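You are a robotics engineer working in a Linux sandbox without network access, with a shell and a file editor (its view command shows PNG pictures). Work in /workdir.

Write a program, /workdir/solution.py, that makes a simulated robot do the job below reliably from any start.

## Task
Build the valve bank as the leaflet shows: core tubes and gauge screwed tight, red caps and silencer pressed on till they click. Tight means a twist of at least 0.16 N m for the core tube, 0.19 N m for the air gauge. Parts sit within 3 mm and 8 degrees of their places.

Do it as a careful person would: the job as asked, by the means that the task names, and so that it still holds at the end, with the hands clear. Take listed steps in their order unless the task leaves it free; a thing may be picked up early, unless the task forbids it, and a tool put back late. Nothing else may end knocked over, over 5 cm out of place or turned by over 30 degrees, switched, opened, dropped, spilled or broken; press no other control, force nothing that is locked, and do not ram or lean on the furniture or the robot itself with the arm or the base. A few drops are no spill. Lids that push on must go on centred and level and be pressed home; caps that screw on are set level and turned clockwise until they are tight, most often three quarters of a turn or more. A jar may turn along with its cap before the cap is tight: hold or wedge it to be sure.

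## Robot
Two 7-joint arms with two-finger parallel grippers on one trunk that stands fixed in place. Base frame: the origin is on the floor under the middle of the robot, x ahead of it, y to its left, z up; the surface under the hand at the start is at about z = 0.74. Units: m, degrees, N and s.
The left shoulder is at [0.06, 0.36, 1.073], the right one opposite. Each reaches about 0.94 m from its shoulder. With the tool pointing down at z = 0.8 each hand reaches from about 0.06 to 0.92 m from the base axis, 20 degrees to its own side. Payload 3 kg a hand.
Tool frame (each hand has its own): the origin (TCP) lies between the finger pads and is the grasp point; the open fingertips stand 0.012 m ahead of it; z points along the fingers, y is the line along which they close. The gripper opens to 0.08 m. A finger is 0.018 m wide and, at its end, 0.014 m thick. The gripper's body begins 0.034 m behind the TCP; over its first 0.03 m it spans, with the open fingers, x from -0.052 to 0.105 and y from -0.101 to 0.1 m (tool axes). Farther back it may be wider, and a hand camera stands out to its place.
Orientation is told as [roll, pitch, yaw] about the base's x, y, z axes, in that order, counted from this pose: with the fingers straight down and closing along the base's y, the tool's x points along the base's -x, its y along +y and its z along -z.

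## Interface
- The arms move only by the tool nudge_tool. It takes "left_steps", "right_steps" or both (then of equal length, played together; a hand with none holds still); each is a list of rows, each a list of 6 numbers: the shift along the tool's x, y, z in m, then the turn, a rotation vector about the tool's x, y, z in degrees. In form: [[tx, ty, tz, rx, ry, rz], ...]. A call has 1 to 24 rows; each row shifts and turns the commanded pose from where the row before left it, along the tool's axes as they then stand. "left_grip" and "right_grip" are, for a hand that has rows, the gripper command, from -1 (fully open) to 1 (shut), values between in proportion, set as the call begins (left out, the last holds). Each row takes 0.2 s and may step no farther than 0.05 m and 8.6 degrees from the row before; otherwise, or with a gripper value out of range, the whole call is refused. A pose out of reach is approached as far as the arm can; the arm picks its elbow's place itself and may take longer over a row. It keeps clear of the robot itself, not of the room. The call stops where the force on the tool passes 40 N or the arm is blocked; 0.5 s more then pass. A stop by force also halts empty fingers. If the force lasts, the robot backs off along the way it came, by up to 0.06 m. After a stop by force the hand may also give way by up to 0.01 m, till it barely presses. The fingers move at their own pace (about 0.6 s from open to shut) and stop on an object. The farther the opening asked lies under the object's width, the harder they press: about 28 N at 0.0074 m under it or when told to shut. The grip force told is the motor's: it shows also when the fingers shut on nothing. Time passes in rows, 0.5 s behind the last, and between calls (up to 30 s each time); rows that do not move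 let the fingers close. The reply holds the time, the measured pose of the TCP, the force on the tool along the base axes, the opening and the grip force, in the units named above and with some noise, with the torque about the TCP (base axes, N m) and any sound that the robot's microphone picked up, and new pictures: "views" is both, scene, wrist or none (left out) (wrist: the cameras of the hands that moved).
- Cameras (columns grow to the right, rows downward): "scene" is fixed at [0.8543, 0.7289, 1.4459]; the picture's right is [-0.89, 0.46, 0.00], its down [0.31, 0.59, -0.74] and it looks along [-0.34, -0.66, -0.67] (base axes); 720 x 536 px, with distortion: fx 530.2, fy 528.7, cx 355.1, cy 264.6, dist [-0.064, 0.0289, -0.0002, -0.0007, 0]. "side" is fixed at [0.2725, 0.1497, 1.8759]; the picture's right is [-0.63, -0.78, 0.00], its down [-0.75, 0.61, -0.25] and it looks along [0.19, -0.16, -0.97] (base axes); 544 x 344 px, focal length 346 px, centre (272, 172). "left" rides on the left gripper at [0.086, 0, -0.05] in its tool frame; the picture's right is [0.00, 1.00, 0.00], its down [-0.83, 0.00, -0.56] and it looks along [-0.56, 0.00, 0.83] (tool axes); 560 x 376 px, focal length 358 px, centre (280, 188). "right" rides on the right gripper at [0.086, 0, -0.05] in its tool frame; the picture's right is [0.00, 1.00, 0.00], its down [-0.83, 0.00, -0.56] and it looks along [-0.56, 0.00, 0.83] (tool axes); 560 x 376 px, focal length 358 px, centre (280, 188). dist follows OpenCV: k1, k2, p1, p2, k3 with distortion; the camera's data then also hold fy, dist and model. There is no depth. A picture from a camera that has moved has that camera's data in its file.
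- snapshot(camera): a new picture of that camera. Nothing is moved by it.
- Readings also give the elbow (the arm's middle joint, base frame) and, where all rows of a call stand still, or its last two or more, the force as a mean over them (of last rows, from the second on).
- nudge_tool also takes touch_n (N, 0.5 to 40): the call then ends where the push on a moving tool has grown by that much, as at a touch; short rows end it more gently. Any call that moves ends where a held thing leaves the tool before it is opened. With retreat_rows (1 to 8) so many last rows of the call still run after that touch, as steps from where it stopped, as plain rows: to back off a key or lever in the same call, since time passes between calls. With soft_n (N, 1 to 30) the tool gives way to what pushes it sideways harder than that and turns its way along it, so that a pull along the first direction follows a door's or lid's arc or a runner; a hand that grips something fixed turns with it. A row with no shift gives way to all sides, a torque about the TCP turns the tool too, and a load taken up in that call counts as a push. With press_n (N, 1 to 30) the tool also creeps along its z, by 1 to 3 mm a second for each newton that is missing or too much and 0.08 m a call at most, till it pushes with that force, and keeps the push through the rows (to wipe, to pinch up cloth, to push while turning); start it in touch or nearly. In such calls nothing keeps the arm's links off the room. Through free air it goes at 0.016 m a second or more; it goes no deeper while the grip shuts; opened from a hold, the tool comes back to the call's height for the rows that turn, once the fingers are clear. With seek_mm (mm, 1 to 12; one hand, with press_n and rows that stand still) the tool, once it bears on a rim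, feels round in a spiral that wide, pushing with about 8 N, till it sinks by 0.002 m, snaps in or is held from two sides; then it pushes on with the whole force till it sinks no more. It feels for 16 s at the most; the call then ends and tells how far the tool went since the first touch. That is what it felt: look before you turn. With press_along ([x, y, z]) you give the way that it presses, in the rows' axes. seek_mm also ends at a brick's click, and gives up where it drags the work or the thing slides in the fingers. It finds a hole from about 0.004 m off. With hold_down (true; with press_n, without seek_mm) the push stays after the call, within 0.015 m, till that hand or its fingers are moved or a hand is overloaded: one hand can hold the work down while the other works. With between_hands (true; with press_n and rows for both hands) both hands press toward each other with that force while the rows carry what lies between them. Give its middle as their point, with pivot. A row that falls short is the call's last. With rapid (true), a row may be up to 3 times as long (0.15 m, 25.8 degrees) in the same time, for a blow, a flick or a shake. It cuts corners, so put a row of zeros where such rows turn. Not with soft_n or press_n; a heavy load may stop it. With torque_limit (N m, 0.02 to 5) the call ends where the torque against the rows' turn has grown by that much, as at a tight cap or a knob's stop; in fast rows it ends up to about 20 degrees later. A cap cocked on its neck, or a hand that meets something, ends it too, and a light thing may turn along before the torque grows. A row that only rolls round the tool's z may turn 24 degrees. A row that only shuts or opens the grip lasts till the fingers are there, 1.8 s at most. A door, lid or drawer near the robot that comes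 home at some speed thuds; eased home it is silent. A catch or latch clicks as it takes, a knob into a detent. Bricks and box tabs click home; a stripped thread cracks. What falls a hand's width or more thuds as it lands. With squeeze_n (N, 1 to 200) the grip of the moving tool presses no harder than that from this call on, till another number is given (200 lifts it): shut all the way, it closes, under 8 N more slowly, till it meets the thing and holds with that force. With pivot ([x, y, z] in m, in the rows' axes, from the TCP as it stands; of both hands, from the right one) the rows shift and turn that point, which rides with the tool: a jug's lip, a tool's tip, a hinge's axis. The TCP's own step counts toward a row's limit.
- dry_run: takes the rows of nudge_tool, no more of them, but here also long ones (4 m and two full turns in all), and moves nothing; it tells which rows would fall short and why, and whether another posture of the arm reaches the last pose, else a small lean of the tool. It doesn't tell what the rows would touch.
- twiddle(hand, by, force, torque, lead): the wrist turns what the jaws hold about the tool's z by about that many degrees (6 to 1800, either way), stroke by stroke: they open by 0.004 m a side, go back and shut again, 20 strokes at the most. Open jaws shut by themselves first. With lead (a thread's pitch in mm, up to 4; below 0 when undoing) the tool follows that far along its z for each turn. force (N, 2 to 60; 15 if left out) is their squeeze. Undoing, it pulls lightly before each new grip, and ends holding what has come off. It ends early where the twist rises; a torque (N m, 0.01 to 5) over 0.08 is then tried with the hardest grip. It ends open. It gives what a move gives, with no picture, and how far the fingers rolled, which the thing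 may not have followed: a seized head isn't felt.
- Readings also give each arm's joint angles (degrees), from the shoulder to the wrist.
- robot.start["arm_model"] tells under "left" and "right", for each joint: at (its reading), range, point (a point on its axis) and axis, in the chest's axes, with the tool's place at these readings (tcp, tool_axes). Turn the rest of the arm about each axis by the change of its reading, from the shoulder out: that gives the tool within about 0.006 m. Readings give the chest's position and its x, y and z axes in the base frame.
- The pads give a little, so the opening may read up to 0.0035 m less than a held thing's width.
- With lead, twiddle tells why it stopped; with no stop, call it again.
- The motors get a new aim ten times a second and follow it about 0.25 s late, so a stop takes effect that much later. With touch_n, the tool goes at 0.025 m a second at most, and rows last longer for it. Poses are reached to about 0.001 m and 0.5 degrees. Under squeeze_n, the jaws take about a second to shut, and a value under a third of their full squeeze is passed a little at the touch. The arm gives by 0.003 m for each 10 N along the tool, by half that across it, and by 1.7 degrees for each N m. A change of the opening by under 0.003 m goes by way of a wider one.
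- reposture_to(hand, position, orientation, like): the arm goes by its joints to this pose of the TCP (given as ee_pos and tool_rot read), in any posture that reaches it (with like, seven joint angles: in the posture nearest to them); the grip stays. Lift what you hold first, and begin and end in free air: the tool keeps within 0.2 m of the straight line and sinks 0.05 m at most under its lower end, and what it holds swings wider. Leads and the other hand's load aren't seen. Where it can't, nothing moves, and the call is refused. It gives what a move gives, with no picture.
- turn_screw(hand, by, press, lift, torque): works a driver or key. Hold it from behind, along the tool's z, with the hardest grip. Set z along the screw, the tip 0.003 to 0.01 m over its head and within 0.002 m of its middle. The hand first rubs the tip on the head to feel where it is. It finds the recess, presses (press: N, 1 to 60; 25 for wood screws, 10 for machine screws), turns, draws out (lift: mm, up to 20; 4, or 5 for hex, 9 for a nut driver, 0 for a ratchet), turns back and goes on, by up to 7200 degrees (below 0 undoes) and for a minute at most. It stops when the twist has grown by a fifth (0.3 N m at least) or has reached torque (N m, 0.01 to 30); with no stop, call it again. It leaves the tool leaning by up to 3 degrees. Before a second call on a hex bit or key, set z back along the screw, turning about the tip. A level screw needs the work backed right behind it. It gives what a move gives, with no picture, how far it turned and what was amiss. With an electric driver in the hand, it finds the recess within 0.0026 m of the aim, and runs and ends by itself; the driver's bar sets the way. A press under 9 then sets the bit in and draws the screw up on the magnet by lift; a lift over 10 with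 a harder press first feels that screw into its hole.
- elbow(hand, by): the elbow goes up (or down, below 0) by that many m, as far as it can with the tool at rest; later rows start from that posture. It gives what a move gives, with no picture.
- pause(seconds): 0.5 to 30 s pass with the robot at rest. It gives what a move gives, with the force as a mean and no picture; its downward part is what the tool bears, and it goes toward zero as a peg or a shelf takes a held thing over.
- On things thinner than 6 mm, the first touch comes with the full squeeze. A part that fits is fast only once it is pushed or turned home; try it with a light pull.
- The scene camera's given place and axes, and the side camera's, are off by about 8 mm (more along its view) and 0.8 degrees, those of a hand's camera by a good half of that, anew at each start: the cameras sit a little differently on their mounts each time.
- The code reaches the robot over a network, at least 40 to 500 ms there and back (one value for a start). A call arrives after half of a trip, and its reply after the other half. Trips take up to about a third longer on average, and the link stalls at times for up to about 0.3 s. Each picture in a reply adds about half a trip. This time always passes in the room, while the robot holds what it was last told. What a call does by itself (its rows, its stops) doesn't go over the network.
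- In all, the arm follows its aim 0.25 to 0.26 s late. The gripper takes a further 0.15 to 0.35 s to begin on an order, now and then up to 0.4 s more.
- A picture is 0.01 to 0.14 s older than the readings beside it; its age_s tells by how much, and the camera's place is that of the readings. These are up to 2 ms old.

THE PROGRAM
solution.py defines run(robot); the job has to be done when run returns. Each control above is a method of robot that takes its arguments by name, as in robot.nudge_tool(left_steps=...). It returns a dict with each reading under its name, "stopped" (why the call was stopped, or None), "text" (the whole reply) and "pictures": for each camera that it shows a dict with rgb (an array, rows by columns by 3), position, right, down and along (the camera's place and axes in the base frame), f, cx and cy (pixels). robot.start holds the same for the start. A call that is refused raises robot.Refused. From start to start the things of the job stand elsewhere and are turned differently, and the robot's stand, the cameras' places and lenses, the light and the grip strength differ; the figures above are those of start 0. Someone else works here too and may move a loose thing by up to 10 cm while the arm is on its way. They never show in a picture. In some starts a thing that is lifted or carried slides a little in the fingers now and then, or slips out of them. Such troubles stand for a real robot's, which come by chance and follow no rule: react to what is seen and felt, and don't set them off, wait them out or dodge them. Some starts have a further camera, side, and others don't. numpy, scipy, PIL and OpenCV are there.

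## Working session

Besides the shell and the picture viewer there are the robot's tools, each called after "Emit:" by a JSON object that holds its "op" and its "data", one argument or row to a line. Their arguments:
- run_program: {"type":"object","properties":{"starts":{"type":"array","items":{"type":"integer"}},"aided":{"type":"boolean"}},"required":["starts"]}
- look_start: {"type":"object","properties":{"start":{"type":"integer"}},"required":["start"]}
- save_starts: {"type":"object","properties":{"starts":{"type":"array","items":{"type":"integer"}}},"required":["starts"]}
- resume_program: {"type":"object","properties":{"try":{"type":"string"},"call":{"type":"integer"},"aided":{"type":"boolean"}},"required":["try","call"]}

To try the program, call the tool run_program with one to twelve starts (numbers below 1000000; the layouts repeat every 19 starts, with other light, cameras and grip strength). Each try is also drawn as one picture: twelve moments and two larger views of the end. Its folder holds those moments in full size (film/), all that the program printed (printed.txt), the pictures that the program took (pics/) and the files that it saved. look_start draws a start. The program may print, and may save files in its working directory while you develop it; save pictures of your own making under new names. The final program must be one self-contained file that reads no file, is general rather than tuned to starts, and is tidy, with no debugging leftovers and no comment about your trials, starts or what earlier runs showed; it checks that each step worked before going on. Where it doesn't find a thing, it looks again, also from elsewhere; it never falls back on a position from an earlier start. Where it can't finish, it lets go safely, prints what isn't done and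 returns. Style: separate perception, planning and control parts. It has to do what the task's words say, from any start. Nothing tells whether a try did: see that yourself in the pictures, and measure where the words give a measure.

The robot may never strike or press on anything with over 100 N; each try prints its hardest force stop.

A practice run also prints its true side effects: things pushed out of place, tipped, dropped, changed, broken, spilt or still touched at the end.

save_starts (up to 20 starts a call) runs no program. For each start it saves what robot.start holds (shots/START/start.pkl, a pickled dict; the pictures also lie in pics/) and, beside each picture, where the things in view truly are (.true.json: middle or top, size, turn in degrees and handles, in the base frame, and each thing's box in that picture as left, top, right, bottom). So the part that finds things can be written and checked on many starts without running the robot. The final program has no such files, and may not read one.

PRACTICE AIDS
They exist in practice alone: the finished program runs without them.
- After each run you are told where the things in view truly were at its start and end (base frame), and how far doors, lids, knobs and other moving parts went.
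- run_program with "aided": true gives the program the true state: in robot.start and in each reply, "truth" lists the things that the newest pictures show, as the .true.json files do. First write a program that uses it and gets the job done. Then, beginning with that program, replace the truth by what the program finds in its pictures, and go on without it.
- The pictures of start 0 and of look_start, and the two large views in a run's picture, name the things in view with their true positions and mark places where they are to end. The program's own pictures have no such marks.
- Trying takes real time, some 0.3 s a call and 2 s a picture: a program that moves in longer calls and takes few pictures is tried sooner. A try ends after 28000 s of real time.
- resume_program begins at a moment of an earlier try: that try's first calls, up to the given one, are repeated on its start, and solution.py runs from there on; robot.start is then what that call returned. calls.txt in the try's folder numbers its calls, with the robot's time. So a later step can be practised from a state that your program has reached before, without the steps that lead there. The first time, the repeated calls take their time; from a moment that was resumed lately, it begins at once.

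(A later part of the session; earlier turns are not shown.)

```bash
cd /workdir && sed -n 1,420p src/30_perception.py
```

```text
# ======================================================================================
# Perception
# ======================================================================================

TABLE_COLOUR = np.array([100.0, 131.0, 110.0], np.float32)
SURE, LIKELY, POSSIBLE = 0.66, 0.45, 0.3        # scores of a fit
STANDING, LYING, LEANING = range(3)             # efforts of a search
CAMERA_MOUNT = pose([0.086, 0.0, -0.05],
                    np.array([[0, 1, 0], [-0.8267, 0, -0.5627], [-0.5627, 0, 0.8267]]).T)
CELL, MAP_CORNER, MAP_SIZE = 2 * MM, np.array([0.1, -0.9]), (600, 900)      # the grid of the table's maps
SLIDE, SLIDE_AND_TURN = np.eye(6)[[0, 1]], np.eye(6)[[0, 1, 5]]             # freedoms of a fit
BY_SCORE = attrgetter("score")


def ramp(x, low, high):
    return np.clip((x - low) / (high - low), 0.0, 1.0)


def blur(image, sigma):
    return cv2.GaussianBlur(image, (0, 0), sigma)


def sample(image, uv):
    """Bilinear values of a picture at the pixel positions uv (..., 2); zero outside it."""
    flat = np.ascontiguousarray(uv, np.float32).reshape(-1, uv.shape[-2], 2)
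    values = cv2.remap(image, flat, None, cv2.INTER_LINEAR)
    return values.reshape(uv.shape[:-1] + image.shape[2:])


@dataclass
class Calibration:
    """What is learnt about a hand camera: how it really sits, and its colour balance."""
    mount: np.ndarray = field(default_factory=CAMERA_MOUNT.copy)
    gain: np.ndarray = field(default_factory=lambda: np.ones(3, np.float32))


class View:
    """One picture of a hand camera, with its colours and edges."""

    def __init__(self, picture, tcp, gap, calibration):
        axes = np.column_stack([picture["right"], picture["down"], picture["along"]])
        u, _, vt = np.linalg.svd(axes @ CAMERA_MOUNT[:3, :3].T)
        self.tool, self.gap, self.calibration = pose(tcp, u @ vt), gap, calibration
        self.focal, self.centre = picture["f"], np.array([picture["cx"], picture["cy"]]) - 0.5
        rgb = picture["rgb"].astype(np.float32)
        red, green, blue = np.log(rgb + 1).transpose(2, 0, 1)
        table = (red + blue - 2 * green < -0.3) & (red - green < -0.15) & (blue - green < 0.03)
        if table.mean() > 0.1:
            calibration.gain = TABLE_COLOUR / np.median(rgb[table], axis=0)
        self.pixels, self.gain = picture["rgb"], calibration.gain

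    @property
    def rgb(self):
        return self.pixels.astype(np.float32) * self.gain

    @property
    def camera(self):
        return self.tool @ self.calibration.mount

    def project(self, points, frame=np.eye(4)):
        """Pixels and depths of points given in a frame, or in each of a stack of frames."""
        T = inverse(self.camera) @ frame
        local = points @ np.swapaxes(T[..., :3, :3], -1, -2) + T[..., None, :3, 3]
        depth = np.maximum(local[..., 2], 5 * MM)
        return local[..., :2] / depth[..., None] * self.focal + self.centre, depth

    def on_plane(self, uv, z):
        """Where the rays through pixels meet the level plane at height z."""
        camera, flat = self.camera, (np.asarray(uv) - self.centre) / self.focal
        rays = flat @ camera[:3, :2].T + camera[:3, 2]
        return camera[:3, 3] + rays * ((z - camera[2, 3]) / np.minimum(rays[..., 2:], -0.02))

    def shows(self, thing):
        (uv,), (depth,) = self.project(thing.middle[None])
        margin = 0.5 * thing.shape.radius * self.focal / depth
        return depth > 30 * MM and (abs(uv - self.centre) < self.centre + margin).all()

    def outline(self, solids, frame, margin=0):
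        """Mask of the pixels that solids cover."""
        mask = np.zeros(self.pixels.shape[:2], np.uint8)
        for solid in solids:
            uv, depth = self.project(solid.corners, frame)
            if depth.max() > 5 * MM:
                cv2.fillConvexPoly(mask, cv2.convexHull(uv.round().astype(np.int32)), 1)
        return cv2.dilate(mask, np.ones((2 * margin + 1,) * 2, np.uint8)) > 0

    def unmasked(self):
        """The same view for looking between the fingers."""
        view = copy.copy(self)
        view.clear = np.ones(self.pixels.shape[:2], np.float32)
        return view

    @cached_property
    def clear(self):
        """1 where the hand's own fingers are not in the way."""
        mask = ~self.outline(fingers(self.gap).solids, self.tool, margin=8)
        mask[[0, -1]] = mask[:, [0, -1]] = False
        return mask.astype(np.float32)

    @cached_property
    def colours(self):
        """For each colour, how surely each pixel has it, from 0 to 255."""
        rgb = blur(self.rgb, 0.6)
        red, green, blue = np.log(rgb + 8).transpose(2, 0, 1)
        warmth, yellow, light = red - green, green - blue, rgb.max(axis=2)
        is_red = ramp(warmth - 0.8 * yellow, 0.1, 0.4)
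        is_green = ramp(-warmth, 0.08, 0.18) * ramp(light, 28, 45)
        is_warm = ramp(warmth + 0.6 * yellow, 0.1, 0.3) * ramp(warmth, -0.15, 0.0) * (1 - is_red)
        neutral = np.clip(1 - is_red - is_green - is_warm, 0, 1)
        pale = neutral * ramp(light, 45, 75)
        shares = {RED: is_red, GREEN: is_green, PALE: pale, STEEL: pale, BLACK: neutral * ramp(light, 85, 55),
                  JET: neutral * ramp(light, 52, 34), BRASS: is_warm * ramp(yellow, 0.2, 0.45),
                  BROWN: is_warm * ramp(warmth, 0.05, 0.22) * ramp(yellow, 0.2, 0.4),
                  WOOD: is_warm * ramp(yellow, 0.62, 0.5)}
        return {colour: np.uint8(255 * share) for colour, share in shares.items()}

    def colour(self, colour):
        """How surely each pixel has a colour and is no part of the hand, from 0 to 1."""
        return self.colours[colour] * (self.clear / 255)

    @cached_property
    def edges(self):
        """Edge strength against the surroundings, as the cosine and sine of twice the direction."""
        logs = np.log(blur(self.rgb, 0.7) + 12)
        level = logs.mean(axis=2, keepdims=True)
        channels = np.concatenate([level, 1.5 * (logs - level)], axis=2)
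        dx, dy = (cv2.Scharr(channels, cv2.CV_32F, *order) / 32 for order in ((1, 0), (0, 1)))
        xx, yy, xy = (dx * dx).sum(axis=2), (dy * dy).sum(axis=2), (dx * dy).sum(axis=2)
        strength = np.sqrt(xx + yy) + 1e-6
        scale = 1 / (strength * (1.5 * blur(strength, 2.5) + 0.25 * strength + 0.012))
        return np.dstack([yy - xx, -2 * xy]) * (scale * self.clear)[..., None]

    @cached_property
    def broad_edges(self):
        return 1.5 * blur(self.edges, 1.8)


def collar_marks(view):
    """Middles of the brass blobs that have a collar's size."""
    brass = cv2.resize(view.colour(BRASS), None, fx=3, fy=3, interpolation=cv2.INTER_CUBIC) > 0.5
    marks = []
    for contour in cv2.findContours(brass.astype(np.uint8), cv2.RETR_EXTERNAL, cv2.CHAIN_APPROX_NONE)[0]:
        hull = cv2.convexHull(contour)
        moments = cv2.moments(hull)
        if moments["m00"] < 400 or hull.min() < 3 or (hull.max(axis=0) > np.array(brass.shape[::-1]) - 4).any():
            continue
        rim = view.on_plane((hull[:, 0] + 0.5) / 3 - 0.5, TABLE_Z + COLLAR_Z)[:, :2]
        narrow, wide = sorted(cv2.minAreaRect(rim.astype(np.float32))[1])
        if 16 * MM < narrow < 22 * MM and wide < 30 * MM and cv2.contourArea(contour) > 0.85 * moments["m00"]:
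            marks.append((np.array([moments["m10"], moments["m01"]]) / moments["m00"] + 0.5) / 3 - 0.5)
    return np.reshape(marks, (-1, 2))


def find_manifold(views):
    """The manifold's rough pose, from the evenest row of four collars; None if there is none."""
    best, found = 10 * MM, None
    for view in views:
        spots = view.on_plane(collar_marks(view), TABLE_Z + COLLAR_Z)
        for right, left in itertools.permutations(spots, 2):
            row = left - right
            error = abs(np.linalg.norm(row) - (SEATS[0] - SEATS[-1])) / 2 + sum(
                np.linalg.norm(spots - right - row * k / 3, axis=1).min() for k in (1, 2))
            if row[1] > 0 and error < best:
                best, found = error, at_height(pose((left + right) / 2, turn(z=heading(row) - 90)), TABLE_Z)
    return found


def calibrate(views, manifold):
    """Adjusts the hands' calibrations and the manifold's pose together to the collars as seen.

    Returns the pose and the typical error left, in pixels."""
    collars = np.array([[0, y, COLLAR_Z] for y in SEATS])
    hands = list({id(view.calibration): view.calibration for view in views}.values())
    sightings = []
    for view in views:
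        marks = collar_marks(view)
        for uv, spot in zip(marks, view.on_plane(marks, TABLE_Z + COLLAR_Z)):
            misses = np.linalg.norm(apply(manifold, collars) - spot, axis=1)
            if misses.min() < 25 * MM:
                sightings.append((view, collars[[misses.argmin()]], uv))
    spread = np.tile([6 * MM] * 3 + [0.6] * 3, len(hands))

    def adopt(x):
        for hand, values in zip(hands, (x[3:] * spread).reshape(-1, 6)):
            hand.mount = CAMERA_MOUNT @ pose(values[:3], turn(*values[3:]))
        return manifold @ pose([x[0] * MM, x[1] * MM, 0], turn(z=x[2]))

    def errors(x):
        frame = adopt(x)
        return np.concatenate([view.project(point, frame)[0][0] - uv for view, point, uv in sightings]
                              + [0.1 * x[3:]])

    fit = least_squares(errors, np.zeros(3 + len(spread)), loss="soft_l1", f_scale=0.3)
    return adopt(fit.x), np.median(abs(fit.fun[:2 * len(sightings)]))


@dataclass(eq=False)
class Thing:
    shape: Shape
    pose: np.ndarray
    kind: Kind = None
    score: float = 0.0

    @property
    def middle(self):
        return apply(self.pose, self.shape.middle)

    @property
    def cloud(self):
        return apply(self.pose, self.shape.cloud)

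    @property
    def freedoms(self):
        """The ways in which it can visibly move while it rests as it does."""
        return SLIDE if self.kind and self.kind.round and abs(self.pose[2, 2]) > 0.99 else SLIDE_AND_TURN

    @property
    def stands(self):
        return self.pose[2, 2] > 0.99

    @property
    def doubtful(self):
        return self.score < SURE and not self.stands

    def hides(self, points, eye):
        back = inverse(self.pose)
        return self.shape.hides(apply(back, points), apply(back, eye))

    def clearance(self, other):
        """How far it keeps from another thing, at least; below zero if it cuts into it."""
        apart = np.linalg.norm(self.middle - other.middle) - self.shape.radius - other.shape.radius
        return apart if apart > 0.01 else other.shape.distance(apply(inverse(other.pose), self.cloud)).min()

    def screens(self, other, eye):
        """Whether it may stand between the eye and another thing."""
        ray = other.middle - eye
        nearest = eye + ray * np.clip((self.middle - eye) @ ray / (ray @ ray), 0, 1)
        return np.linalg.norm(self.middle - nearest) < self.shape.radius + other.shape.radius


def up_in(part):
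    """The direction in a part that is up, as its kind's rests are given."""
    up = part.pose[2, :3]
    return np.array([np.hypot(up[0], up[1]), 0, up[2]]) if part.kind.round else up


def rest_of(part):
    """The number, in its kind's list, of the rest that a part is nearest to."""
    return int(np.argmax(np.array(part.kind.rests) @ up_in(part)))


def leans(part):
    return angle_between(np.array(part.kind.rests[rest_of(part)]), up_in(part)) > 3


class Sighting:
    """The surface and the edges of a thing that a view ought to show."""

    def __init__(self, thing, view, others=()):
        shape, eye = thing.shape, view.camera[:3, 3]
        local_eye = apply(inverse(thing.pose), eye)
        screens = [other for other in others if other.screens(thing, eye)]

        def unhidden(points):
            world = apply(thing.pose, points)
            seen = sample(view.clear, view.project(world)[0]) > 0.9
            for other in screens:
                seen &= ~other.hides(world, eye)
            return seen

        points, normals, colours = shape.surface
        rays = unit(local_eye - points)
        facing = (rays * normals).sum(axis=1)
        mirrors_room = (2 * facing[:, None] * normals - rays) @ thing.pose[2, :3] > 0.4
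        keep = (facing > 0.15) & (colours > 0) & ((colours != STEEL) | mirrors_room)
        keep[keep] = ~shape.hides(points[keep], local_eye)
        points, colours = points[keep], colours[keep]
        area = facing[keep] / np.sqrt(np.bincount(colours, facing[keep])[colours])
        area /= max(area.sum(), 1e-9)
        seen = unhidden(points) if len(points) else np.zeros(0, bool)
        self.patches = [(colour, points[seen & (colours == colour)], area[seen & (colours == colour)])
                        for colour in set(colours[seen])]
        self.area = area[seen].sum()

        edges = shape.edges
        rays = unit(local_eye - edges[:, :3])
        first, second = ((rays * edges[:, k:k + 3]).sum(axis=1) > 0 for k in (6, 9))
        crease = (edges[:, 6:9] * edges[:, 9:12]).sum(axis=1) < 0.8
        weight = np.where(first != second, 1.0, 0.4 * (first & crease)) * edges[:, 12]
        keep = weight > 0
        keep[keep] = ~shape.hides(edges[keep, :3], local_eye)
        edges = edges[keep]
        step = np.diff([view.project(edges[:, :3] + k * MM * edges[:, 3:6], thing.pose)[0] for k in (0, 1)], axis=0)[0]
        weight = weight[keep] * np.linalg.norm(step, axis=1)
        seen = unhidden(edges[:, :3])
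        weight, twice = weight[seen] / weight.sum(), 2 * np.arctan2(step[seen, 1], step[seen, 0])
        self.view, self.lines, self.share = view, edges[seen, :3], weight.sum()
        self.pixels = view.project(self.lines, thing.pose)[0]
        self.strokes = step[seen] * edges[seen, 12:] / MM
        self.expected = np.column_stack([np.cos(twice), np.sin(twice)]) * weight[:, None]
        self.sharpness = 1 / (np.linalg.norm(thing.middle - eye) + 0.1) ** 2

    def discount(self, other):
        """Takes no more credit for edges that are those of another sighting in the same view."""
        apart, along = self.pixels[:, None] - other.pixels, unit(other.strokes)
        lengthwise = (apart * along).sum(axis=2)
        across = np.linalg.norm(apart - lengthwise[..., None] * along, axis=2)
        same = ((abs(lengthwise) < np.linalg.norm(other.strokes, axis=1)) & (across < 2)
                & (abs(unit(self.strokes) @ along.T) > 0.95))
        self.expected[same.any(axis=1)] = 0

    def in_sight(self, poses):
        """For each pose, the share of it that is in the picture and not behind the fingers."""
        return sample(self.view.clear, self.view.project(self.lines[::8], poses)[0]).mean(axis=1)

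    def colour_fit(self, poses):
        return sum(((sample(self.view.colours[colour], self.view.project(points, poses)[0]) / 127.5 - 1) @ area
                    for colour, points, area in self.patches), np.zeros(len(poses)))

    def edge_fit(self, poses, broad):
        found = sample(self.view.broad_edges if broad else self.view.edges, self.view.project(self.lines, poses)[0])
        return np.einsum("hnk,nk->h", found, self.expected)


class Match:
    """Rates poses close to a thing's own by how well they agree with several views."""

    def __init__(self, thing, views, others=()):
        views = sorted((view for view in views if view.shows(thing)),
                       key=lambda view: np.linalg.norm(view.camera[:3, 3] - thing.middle))
        sightings = (Sighting(thing, view, others) for view in views)
        least = min(0.3, 0.02 / thing.shape.radius)
        nearest = itertools.islice((sighting for sighting in sightings if sighting.share > least), 6)
        self.sightings = heapq.nlargest(4, nearest, key=lambda sighting: sighting.share ** 2 * sighting.sharpness)

    def fits(self, poses, broad=False):
        """The agreement in colour and in edges, each about 1 at best."""
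        weights = np.array([s.sharpness * (s.in_sight(poses) + 1e-3) for s in self.sightings]).T
        areas, shares = np.array([(s.area + 1e-6, s.share) for s in self.sightings]).T
        colour = np.array([s.colour_fit(poses) for s in self.sightings]).T
        edge = np.array([s.edge_fit(poses, broad) for s in self.sightings]).T
        return (weights * colour).sum(axis=1) / (weights @ areas), (weights * edge).sum(axis=1) / (weights @ shares)

    def rate(self, poses, broad=False):
        colour, edge = self.fits(poses, broad)
        return (0.5 if broad else 0.25) * colour + edge


def moved(thing, steps):
    """The thing's pose after each of the steps (shift, then turn about its middle)."""
    poses = np.tile(np.eye(4), (len(steps), 1, 1))
    turns = Rotation.from_rotvec(steps[:, 3:] / thing.shape.radius).as_matrix()
    poses[:, :3, :3] = turns @ thing.pose[:3, :3]
    poses[:, :3, 3] = turns @ (thing.pose[:3, 3] - thing.middle) + thing.middle + steps[:, :3]
    return poses


def refine(thing, views, others, freedoms, strides=(3, 1.5, 0.8, 0.4, 0.2)):
    """Climbs from a thing's pose to the best one nearby, along the given rows of freedoms."""
    combinations = np.array([c for c in itertools.product((0, -1, 1), repeat=len(freedoms))
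                             if np.count_nonzero(c) <= 2])
    thing, match = replace(thing, score=-1.0), None
    for stride in strides:
        if match is None or stride > 0.5:
            match = Match(thing, views, others)
        if not match.sightings:
            return replace(thing, score=-1.0)
        for _ in range(6):
            poses = moved(thing, combinations @ freedoms * stride * MM)
            rates = match.rate(poses, broad=stride > 1)
            thing.pose, thing.score = poses[rates.argmax()], rates.max()
            if rates.argmax() == 0:
                break
    return thing


def own_score(thing, views, others):
    """A thing's rate without the edges that its neighbours account for."""
    match = Match(thing, views, others)
    for sighting, other in itertools.product(match.sightings, others):
        if thing.clearance(other) < 0.06:
            sighting.discount(Sighting(other, sighting.view))
    evidence = ramp(sum(sighting.share for sighting in match.sightings), 0.0, 0.7)
    return evidence * match.rate(thing.pose[None])[0] if match.sightings else -1.0


def right_way_round(part, views):
    """The part, turned end for end if the views show that its hole is not where its foot is thought to be."""
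    if not part.kind.hollow:
        return part
    circle = np.array([turn(z=angle)[:, 0] for angle in range(0, 360, 30)])
    flipped = replace(part, pose=part.pose @ pose(2 * part.shape.middle, turn(x=180)))
    evidence = 0.0
    for view, (sign, T) in itertools.product(views, ((1, part.pose), (-1, flipped.pose))):
        ray = T[:3, 3] - view.camera[:3, 3]
        hole, face = (view.project(radius * circle, T)[0] for radius in (2 * MM, 8 * MM))
        if unit(ray) @ T[:3, 2] > 0.4 and sample(view.colour(part.kind.telltale), face).mean() > 0.8:
            darkness = 1 - np.divide(*(np.median(sample(view.pixels, uv)[:, 0]) + 1 for uv in (hole, face)))
            evidence += sign * (darkness - 0.25) / (ray @ ray)
    return part if evidence >= 0 else flipped


def cell_of(points):
    cells = np.clip(((points[..., :2] - MAP_CORNER) / CELL).round().astype(int), 0, np.array(MAP_SIZE) - 1)
    return cells[..., 0], cells[..., 1]


def colour_map(views, colour, z):
    """A map of the level plane at z: the most that any view shows of a colour there."""
    cells = np.dstack([*np.indices(MAP_SIZE) * CELL + MAP_CORNER[:, None, None], np.full(MAP_SIZE, z)])
    most = np.zeros(MAP_SIZE, np.float32)
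    for view in views:
        uv, depth = view.project(cells)
        most = np.maximum(most, sample(view.colour(colour), uv) * (depth > 0.02))
    return most


def place_of(cells):
```

```bash
cd /workdir && sed -n 420,730p src/30_perception.py
```

```text
def place_of(cells):
    """Points of the table from (column, row) positions in a map."""
    return np.insert(np.asarray(cells, float)[..., ::-1] * CELL + MAP_CORNER, 2, TABLE_Z, axis=-1)


def relief(things):
    """A map of the height of the table with things on it."""
    heights = np.full(MAP_SIZE, TABLE_Z)
    solids = [apply(thing.pose, solid.corners) for thing in things for solid in thing.shape.solids]
    for corners in sorted(solids, key=lambda corners: corners[:, 2].max()):
        footprint = cv2.convexHull(np.column_stack(cell_of(corners)[::-1]).astype(np.int32))
        cv2.fillConvexPoly(heights, footprint, corners[:, 2].max())
    return heights


def resting(shape, rotation, spots, ground):
    """Poses of a shape that is turned so and let down till it touches, with its middle over each of the spots."""
    feelers = shape.feelers @ rotation.T
    poses = np.tile(pose(rotation=rotation), (len(spots), 1, 1))
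    poses[:, :2, 3] = spots[:, :2]
    poses[:, 2, 3] = (ground[cell_of(spots[:, None] + feelers)] - feelers[:, 2]).max(axis=1)
    poses[:, :3, 3] -= rotation @ shape.middle
    return poses


class Finder:
    """Fits parts into views, in among other things."""

    def __init__(self, views, others):
        self.views, self.others, self.ground = views, others, relief(others)

    def guesses(self, kind, ups, spots, least_views=1):
        """The three best rough poses of a part with one of the sides up and its middle over one of the spots.

        What is hidden of it is judged for a pose that rests at about the spots' height."""
        guesses = []
        for up in np.array(ups, float):
            count = max(1, round(24 * up[0])) if kind.round else 24
            for yaw in np.arange(count) * 360 / count:
                poses = resting(kind.shape, turn(z=yaw) @ swing(up, UP), spots, self.ground)
                off = abs(poses[:, 2, 3] + (kind.shape.corners @ up).min() - spots[:, 2])
                level = np.flatnonzero(off < off.min() + 10 * MM)
                probe = level[np.linalg.norm(spots[level] - spots[level].mean(axis=0), axis=1).argmin()]
                match = Match(Thing(kind.shape, poses[probe]), self.views, self.others)
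                if len(match.sightings) >= least_views:
                    rates = match.rate(poses, broad=True)
                    for _ in range(3 if count == 1 else 1):
                        guesses.append(Thing(kind.shape, poses[rates.argmax()], kind, rates.max()))
                        rates[np.linalg.norm(spots - spots[rates.argmax()], axis=1) < 6 * MM] = -1
        guesses = heapq.nlargest(3, guesses, key=BY_SCORE)
        return [guess for guess in guesses if guess.score > max(POSSIBLE, guesses[0].score - 0.15)]

    def checked(self, fits, discount=0.0):
        return [replace(fit, score=own_score(fit, self.views, self.others) - discount) for fit in fits
                if fit.score > POSSIBLE and all(fit.clearance(other) > -3 * MM for other in self.others)]

    def level_fits(self, kind, ups, spots):
        return self.checked(refine(guess, self.views, self.others, guess.freedoms)
                            for up in ups for guess in self.guesses(kind, [up], spots))

    def leaning_fits(self, kind, spots):
        """Fits of a part that leans on something, which takes uneven ground and more than one view."""
        if np.ptp(self.ground[cell_of(spots[:, None] + kind.shape.feelers)]) < 2 * MM:
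            return []
        fits = []
        for guess in self.guesses(kind, kind.leanings, spots, least_views=2):
            tilts = [[0, 0, 0, *axis] for axis in guess.pose[:3, :2 if kind.round else 3].T]
            fits.append(refine(guess, self.views, self.others, np.vstack([np.eye(6)[:3], tilts])))
        return self.checked((fit for fit in fits if fit.pose[2, 2] < 0.98
                             and any(fit.clearance(other) < 3 * MM for other in self.others)), discount=0.06)

    def fits(self, regions, effort):
        """Fits of parts in regions, each a kind and spots.

        It tries standing parts first and, till one is sure and as far as the effort allows, lying and leaning ones."""
        fits = []
        for stage in range(effort + 1):
            for kind, spots in regions:
                if stage == LEANING:
                    fits += self.leaning_fits(kind, spots)
                else:
                    fits += self.level_fits(kind, kind.rests[:1] if stage == STANDING else kind.rests[1:], spots)
            if any(fit.score > SURE for fit in fits):
                break
        return sorted(fits, key=BY_SCORE, reverse=True)

    def identify(self, kinds, start, end, effort):
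        """The part that fits best with its middle over about a level line; None if none does."""
        along, regions = unit((end - start + 1e-6) * [1, 1, 0]), []
        for kind in kinds:
            step = min(3.5 * MM, kind.shape.radius / 7)
            offsets = itertools.product(np.arange(-5 * step, flat_distance(start, end) + 5 * step, step),
                                        np.arange(-5, 6) * step)
            regions.append((kind, start + np.array([a * along + b * np.cross(UP, along) for a, b in offsets])))
        fits = self.fits(regions, effort)
        return right_way_round(fits[0], self.views) if fits else None


class Scene:
    """What is known of the table and the things on it."""

    def __init__(self, manifold, views):
        self.manifold = Thing(MANIFOLD, manifold)
        self.loose, self.fitted, self.phantoms = [], [], []
        greenness = colour_map(views, GREEN, TABLE_Z)
        green = cv2.morphologyEx(np.uint8(greenness > 0.7), cv2.MORPH_OPEN, np.ones((7, 7)))
        cloth = cv2.morphologyEx(np.uint8(greenness > 0.97), cv2.MORPH_OPEN, np.ones((15, 15)))
        _, labels, stats, _ = cv2.connectedComponentsWithStats(cloth)
        wide = np.flatnonzero(stats[1:, cv2.CC_STAT_AREA] * CELL ** 2 > 0.02) + 1
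        rim = cv2.convexHull(cv2.findNonZero(np.uint8(np.isin(labels, wide))))
        self.inland = cv2.distanceTransform(cv2.fillConvexPoly(np.zeros_like(green), rim, 1), cv2.DIST_L2, 5) * CELL
        self.far_edge = place_of(rim[:, 0])[:, 0].max()
        self.leaflets = self.find_leaflet(green, views)
        self.blocks = self.find_blocks(views)

    @property
    def fixtures(self):
        return [self.manifold, *self.blocks, *self.leaflets, *self.fitted]

    @property
    def things(self):
        return self.fixtures + self.loose

    def find_leaflet(self, green, views):
        """The leaflet is a wide patch of the table that is never seen green, with green around it."""
        front, side = np.linspace(-0.2, 0.2, 21), np.linspace(0.01, 0.09, 5)
        around = np.array([(-0.012, y, 0) for y in front] + [(x, y, 0) for x in side for y in (-0.222, 0.222)])
        within = np.array([(0.012, y, 0) for y in front] + [(x, y, 0) for x in side for y in (-0.198, 0.198)])
        offsets = np.array(list(itertools.product(np.arange(0.08, 0.45, 0.008), np.arange(-0.4, 0.4, 0.008), [0])))
        spots = (self.manifold.pose[:3, 3] + offsets)[:, None]
        best, guess = 0.5, None
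        for yaw in range(-30, 31, 2):
            R = turn(z=yaw)
            contrast = (green[cell_of(spots + around @ R.T)].mean(axis=1)
                        - green[cell_of(spots + within @ R.T)].mean(axis=1))
            contrast *= self.inland[cell_of(spots[:, 0])] > 0.03
            if contrast.max() > best:
                best, guess = contrast.max(), pose(spots[contrast.argmax(), 0], R)
        return [] if guess is None else [refine(Thing(LEAFLET, guess), views, [], SLIDE_AND_TURN, (6, 3, 1.5, 0.8))]

    def find_blocks(self, views):
        top = TABLE_Z + BLOCK.corners[:, 2].max()
        wood = np.uint8(colour_map(views, WOOD, top) * (1 - colour_map(views, GREEN, top)) > 0.5)
        wood = cv2.morphologyEx(wood, cv2.MORPH_CLOSE, np.ones((7, 7))) * (self.inland > 0)
        wood = cv2.morphologyEx(wood, cv2.MORPH_OPEN, np.ones((9, 9)))
        blocks = []
        for contour in cv2.findContours(wood, cv2.RETR_EXTERNAL, cv2.CHAIN_APPROX_SIMPLE)[0]:
            if 0.004 < cv2.contourArea(contour) * CELL ** 2 < 0.016:
                corners = place_of(cv2.boxPoints(cv2.minAreaRect(contour)))
                long_side = max(corners[1] - corners[0], corners[2] - corners[1], key=np.linalg.norm)
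                guess = Thing(BLOCK, pose(corners.mean(axis=0), turn(z=heading(long_side) - 90)))
                blocks.append(refine(guess, views, [], SLIDE_AND_TURN, (6, 3, 1.5, 0.8)))
        return [block for block in blocks if block.score > POSSIBLE]

    def settled(self, part):
        """A part that was let go, as it will come to rest."""
        up, now = np.array(part.kind.rests[rest_of(part)], float), part.pose[2, :3]
        if part.kind.round:
            up = turn(z=heading(now)) @ up
        rotation = swing(part.pose[:3, :3] @ up, UP) @ part.pose[:3, :3]
        return replace(part, pose=resting(part.shape, rotation, part.middle[None], relief(self.things))[0])

    def traces(self, colour, views, reach):
        """Blobs of a colour that no known thing accounts for, the largest first: (view, pixel)."""
        found = []
        for view in views:
            mask = view.colour(colour)
            if colour == JET:       # the manifold's shadows look black too; there only a full patch counts
                mask[view.outline(MANIFOLD.solids, self.manifold.pose, margin=3)] *= 0.4
            for thing in self.things:
                alike = [solid for solid in thing.shape.solids if colour in SHADES[solid.colour]]
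                mask = mask * ~view.outline(alike, thing.pose, margin=3)
            scale = view.focal / (view.camera[2, 3] - TABLE_Z) * 0.8
            density = blur(mask, (3 if colour == PALE else 5) * MM * scale)
            uv = np.argwhere((density == cv2.dilate(density, np.ones((9, 9)))) & (density > 0.3))[:, ::-1]
            found += [(density[v, u], view, (u, v)) for (u, v), spot in zip(uv, view.on_plane(uv, TABLE_Z))
                      if self.inland[cell_of(spot)] > 8 * MM and np.linalg.norm(spot - view.camera[:3, 3]) < reach]
        return [trace[1:] for trace in sorted(found, key=lambda trace: -trace[0])]

    def line_of_sight(self, view, pixel):
        """The ends of the line over which a part at a pixel must be, on the table or on top of the valve bank."""
        bank = relief([self.manifold, *self.fitted])
        level = next((z for z in TABLE_Z + np.arange(0.1, 0.045, -0.004)
                      if bank[cell_of(view.on_plane(pixel, z))] >= z), TABLE_Z)
        return view.on_plane(pixel, level), view.on_plane(pixel, level + 0.04)

    def discover(self, views, wanted=STEPS, reach=0.55, fresh=slice(None)):
        """Adds the new parts that plainly stand in the fresh views, then searches harder for missing ones."""
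        for thorough, colour in itertools.product((False, True), (JET, RED, BRASS, BROWN, PALE)):
            kinds = [kind for kind in STEPS if kind.telltale == colour or {kind.telltale, colour} == {BRASS, BROWN}]
            if thorough:
                kinds = [kind for kind in kinds if kind in wanted and self.lacks(kind)]
            tried = []
            for view, (u, v) in self.traces(colour, views[fresh], reach) if kinds else []:
                start, end = self.line_of_sight(view, (u, v))
                if any(flat_distance((start + end) / 2, spot) < 0.0125 for spot in tried) or any(
                        view.outline(part.shape.solids, part.pose, margin=2)[v, u] for part in self.loose
                        if part.kind in kinds and flat_distance(end, part.middle) < 0.1):
                    continue
                effort = STANDING if not thorough else LEANING if len(tried) < 4 else LYING
                tried.append((start + end) / 2)
                part = Finder(views, self.things).identify(kinds, start, end, effort)
                if part and (thorough or part.score > SURE):
                    self.admit(part)
                if thorough and all(self.sure_of(kind) for kind in kinds):
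                    break

    def admit(self, part):
        """Adds a part that is missing; a spare one, or one where none turned out to be twice, has to be surer."""
        rival = 0 if self.lacks(part.kind) else min((other.score for other in self.parts(part.kind)), default=SURE)
        if sum(phantom.kind is part.kind and flat_distance(phantom.middle, part.middle) < 0.012
               and rest_of(phantom) == rest_of(part) for phantom in self.phantoms) > 1:
            rival = SURE
        if part.score > max(LIKELY, min(rival, SURE)):
            self.loose.append(part)

    def disbelieve(self, part):
        self.loose.remove(part)
        self.phantoms.append(part)

    def comb(self, kinds, views, effort, near=None):
        """Looks for missing parts where no colour gives them away: on their seats, and pale ones on the manifold."""
        tile = np.array([(x, y, 0) for x, y in itertools.product(np.arange(-5, 6) * 2.7 * MM, repeat=2)])
        tiles = [apply(self.manifold.pose, tile + (x, y, 0))
                 for x, y in itertools.product(np.arange(-0.048, 0.08, 0.027), np.arange(-0.2, 0.21, 0.027))]
        tiles = [spots for spots in tiles if near is None or flat_distance(spots.mean(axis=0), near) < 0.11]
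        for kind in filter(self.lacks, kinds):
            fits = [Thing(kind.shape, shifted(seat, kind.travel * UP), kind) for seat in self.seats(kind)]
            fits = [replace(fit, score=own_score(fit, views, self.things)) for fit in fits]
            if kind.telltale == PALE:
                fits += Finder(views, self.things).fits([(kind, spots) for spots in tiles], effort)
            for fit in sorted(fits, key=BY_SCORE, reverse=True):
                if all(fit.clearance(other) > -3 * MM for other in self.loose):
                    self.admit(fit)

    def review(self, part, views):
        """Brings a loose part in line with new views, and forgets it if they show that it is gone."""
        others = self.others(part)
        fit = refine(part, views, others, part.freedoms)
        fit.score = own_score(fit, views, others)
        if flat_distance(fit.middle, part.middle) > 4 * MM and fit.score < LIKELY:
            fit.score = 0.0
        if fit.score < SURE:
            spot = np.append(part.middle[:2], part.cloud[:, 2].min())
            other = Finder(views, others).identify([part.kind], spot, spot, LEANING)
            margin = 0.08 / len(views) ** 2     # one view alone is easily misled
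            fit = other if other and other.score > fit.score + margin else fit
        if fit.score < POSSIBLE:
            self.disbelieve(part)
        else:
            part.pose, part.score = right_way_round(fit, views).pose, fit.score

    def review_all(self, views):
        """Reviews the loose parts that the views show well."""
        for part in list(self.loose):
            near = [view for view in views if np.linalg.norm(view.camera[:3, 3] - part.middle) < 0.4]
            if sum(s.share for s in Match(part, near, self.others(part)).sightings) > 1.2:
                self.review(part, near)

    def others(self, thing):
        return [other for other in self.things if other is not thing]

    def seats(self, kind):
        """The poses at which parts of a kind are still missing, from left to right."""
        seats = [self.manifold.pose @ pose((0, y, kind.home)) for y in kind.seats]
        return [seat for seat in seats if not any(
            part.kind is kind and flat_distance(part.pose[:, 3], seat[:, 3]) < 0.01 for part in self.fitted)]

    def parts(self, kind):
        """The surest loose parts of a kind, no more than are needed."""
        parts = sorted((part for part in self.loose if part.kind is kind), key=BY_SCORE, reverse=True)
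        return parts[:len(self.seats(kind))]

    def started(self, kind):
        """A loose part that stands on its thread, with its seat; None if there is none."""
        return next(((part, seat) for part, seat in itertools.product(self.parts(kind), self.seats(kind))
                     if kind.thread and part.stands and flat_distance(part.middle, seat[:, 3]) < 4 * MM), None)

    def lacks(self, kind):
        return len(self.parts(kind)) < len(self.seats(kind))

    def sure_of(self, kind):
        return not self.lacks(kind) and not any(part.doubtful for part in self.parts(kind))


def is_missing(thing, view, others):
    """Whether a view that ought to show a thing shows that it is not there."""
    match = Match(thing, [view], others)
    return bool(match.sightings) and match.rate(thing.pose[None], broad=True)[0] < 0.6


def pose_in_hand(load, view):
    """Where a held part is in the tool's frame: as it was taken, unless the view clearly shows that it has slid."""
    view = view.unmasked()
    expected, hand = replace(load, pose=view.tool @ load.pose), [Thing(fingers(view.gap), view.tool)]
    y = view.tool[:3, 1]
    freedoms, pivots = np.array([[*UP, 0, 0, 0], [*np.cross(y, UP), 0, 0, 0], [0, 0, 0, *y]]), (0, -12, 12)
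    if load.kind.round:
        freedoms, pivots = freedoms[:1], (0,)
    pads = view.tool @ pose((0, 0, PAD))
    guesses = [shifted(pads @ pose(rotation=turn(y=pivot)) @ inverse(pads) @ expected.pose, -slide * UP)
               for slide in (0, 5 * MM, 10 * MM) for pivot in pivots]
    kept = refine(expected, [view], hand, freedoms, strides=(0.15,))
    fits = [refine(replace(load, pose=guess), [view], hand, freedoms) for guess in guesses]
    best = max([kept, *(fit for fit in fits if -1 * MM < expected.middle[2] - fit.middle[2] < 13 * MM)], key=BY_SCORE)
    needed = max(LIKELY, kept.score + 0.2) if kept.score > -1 else SURE
    slid = np.linalg.norm(best.cloud - expected.cloud, axis=1).max() > 2 * MM
    return inverse(view.tool) @ best.pose if slid and best.score > needed else load.pose
```

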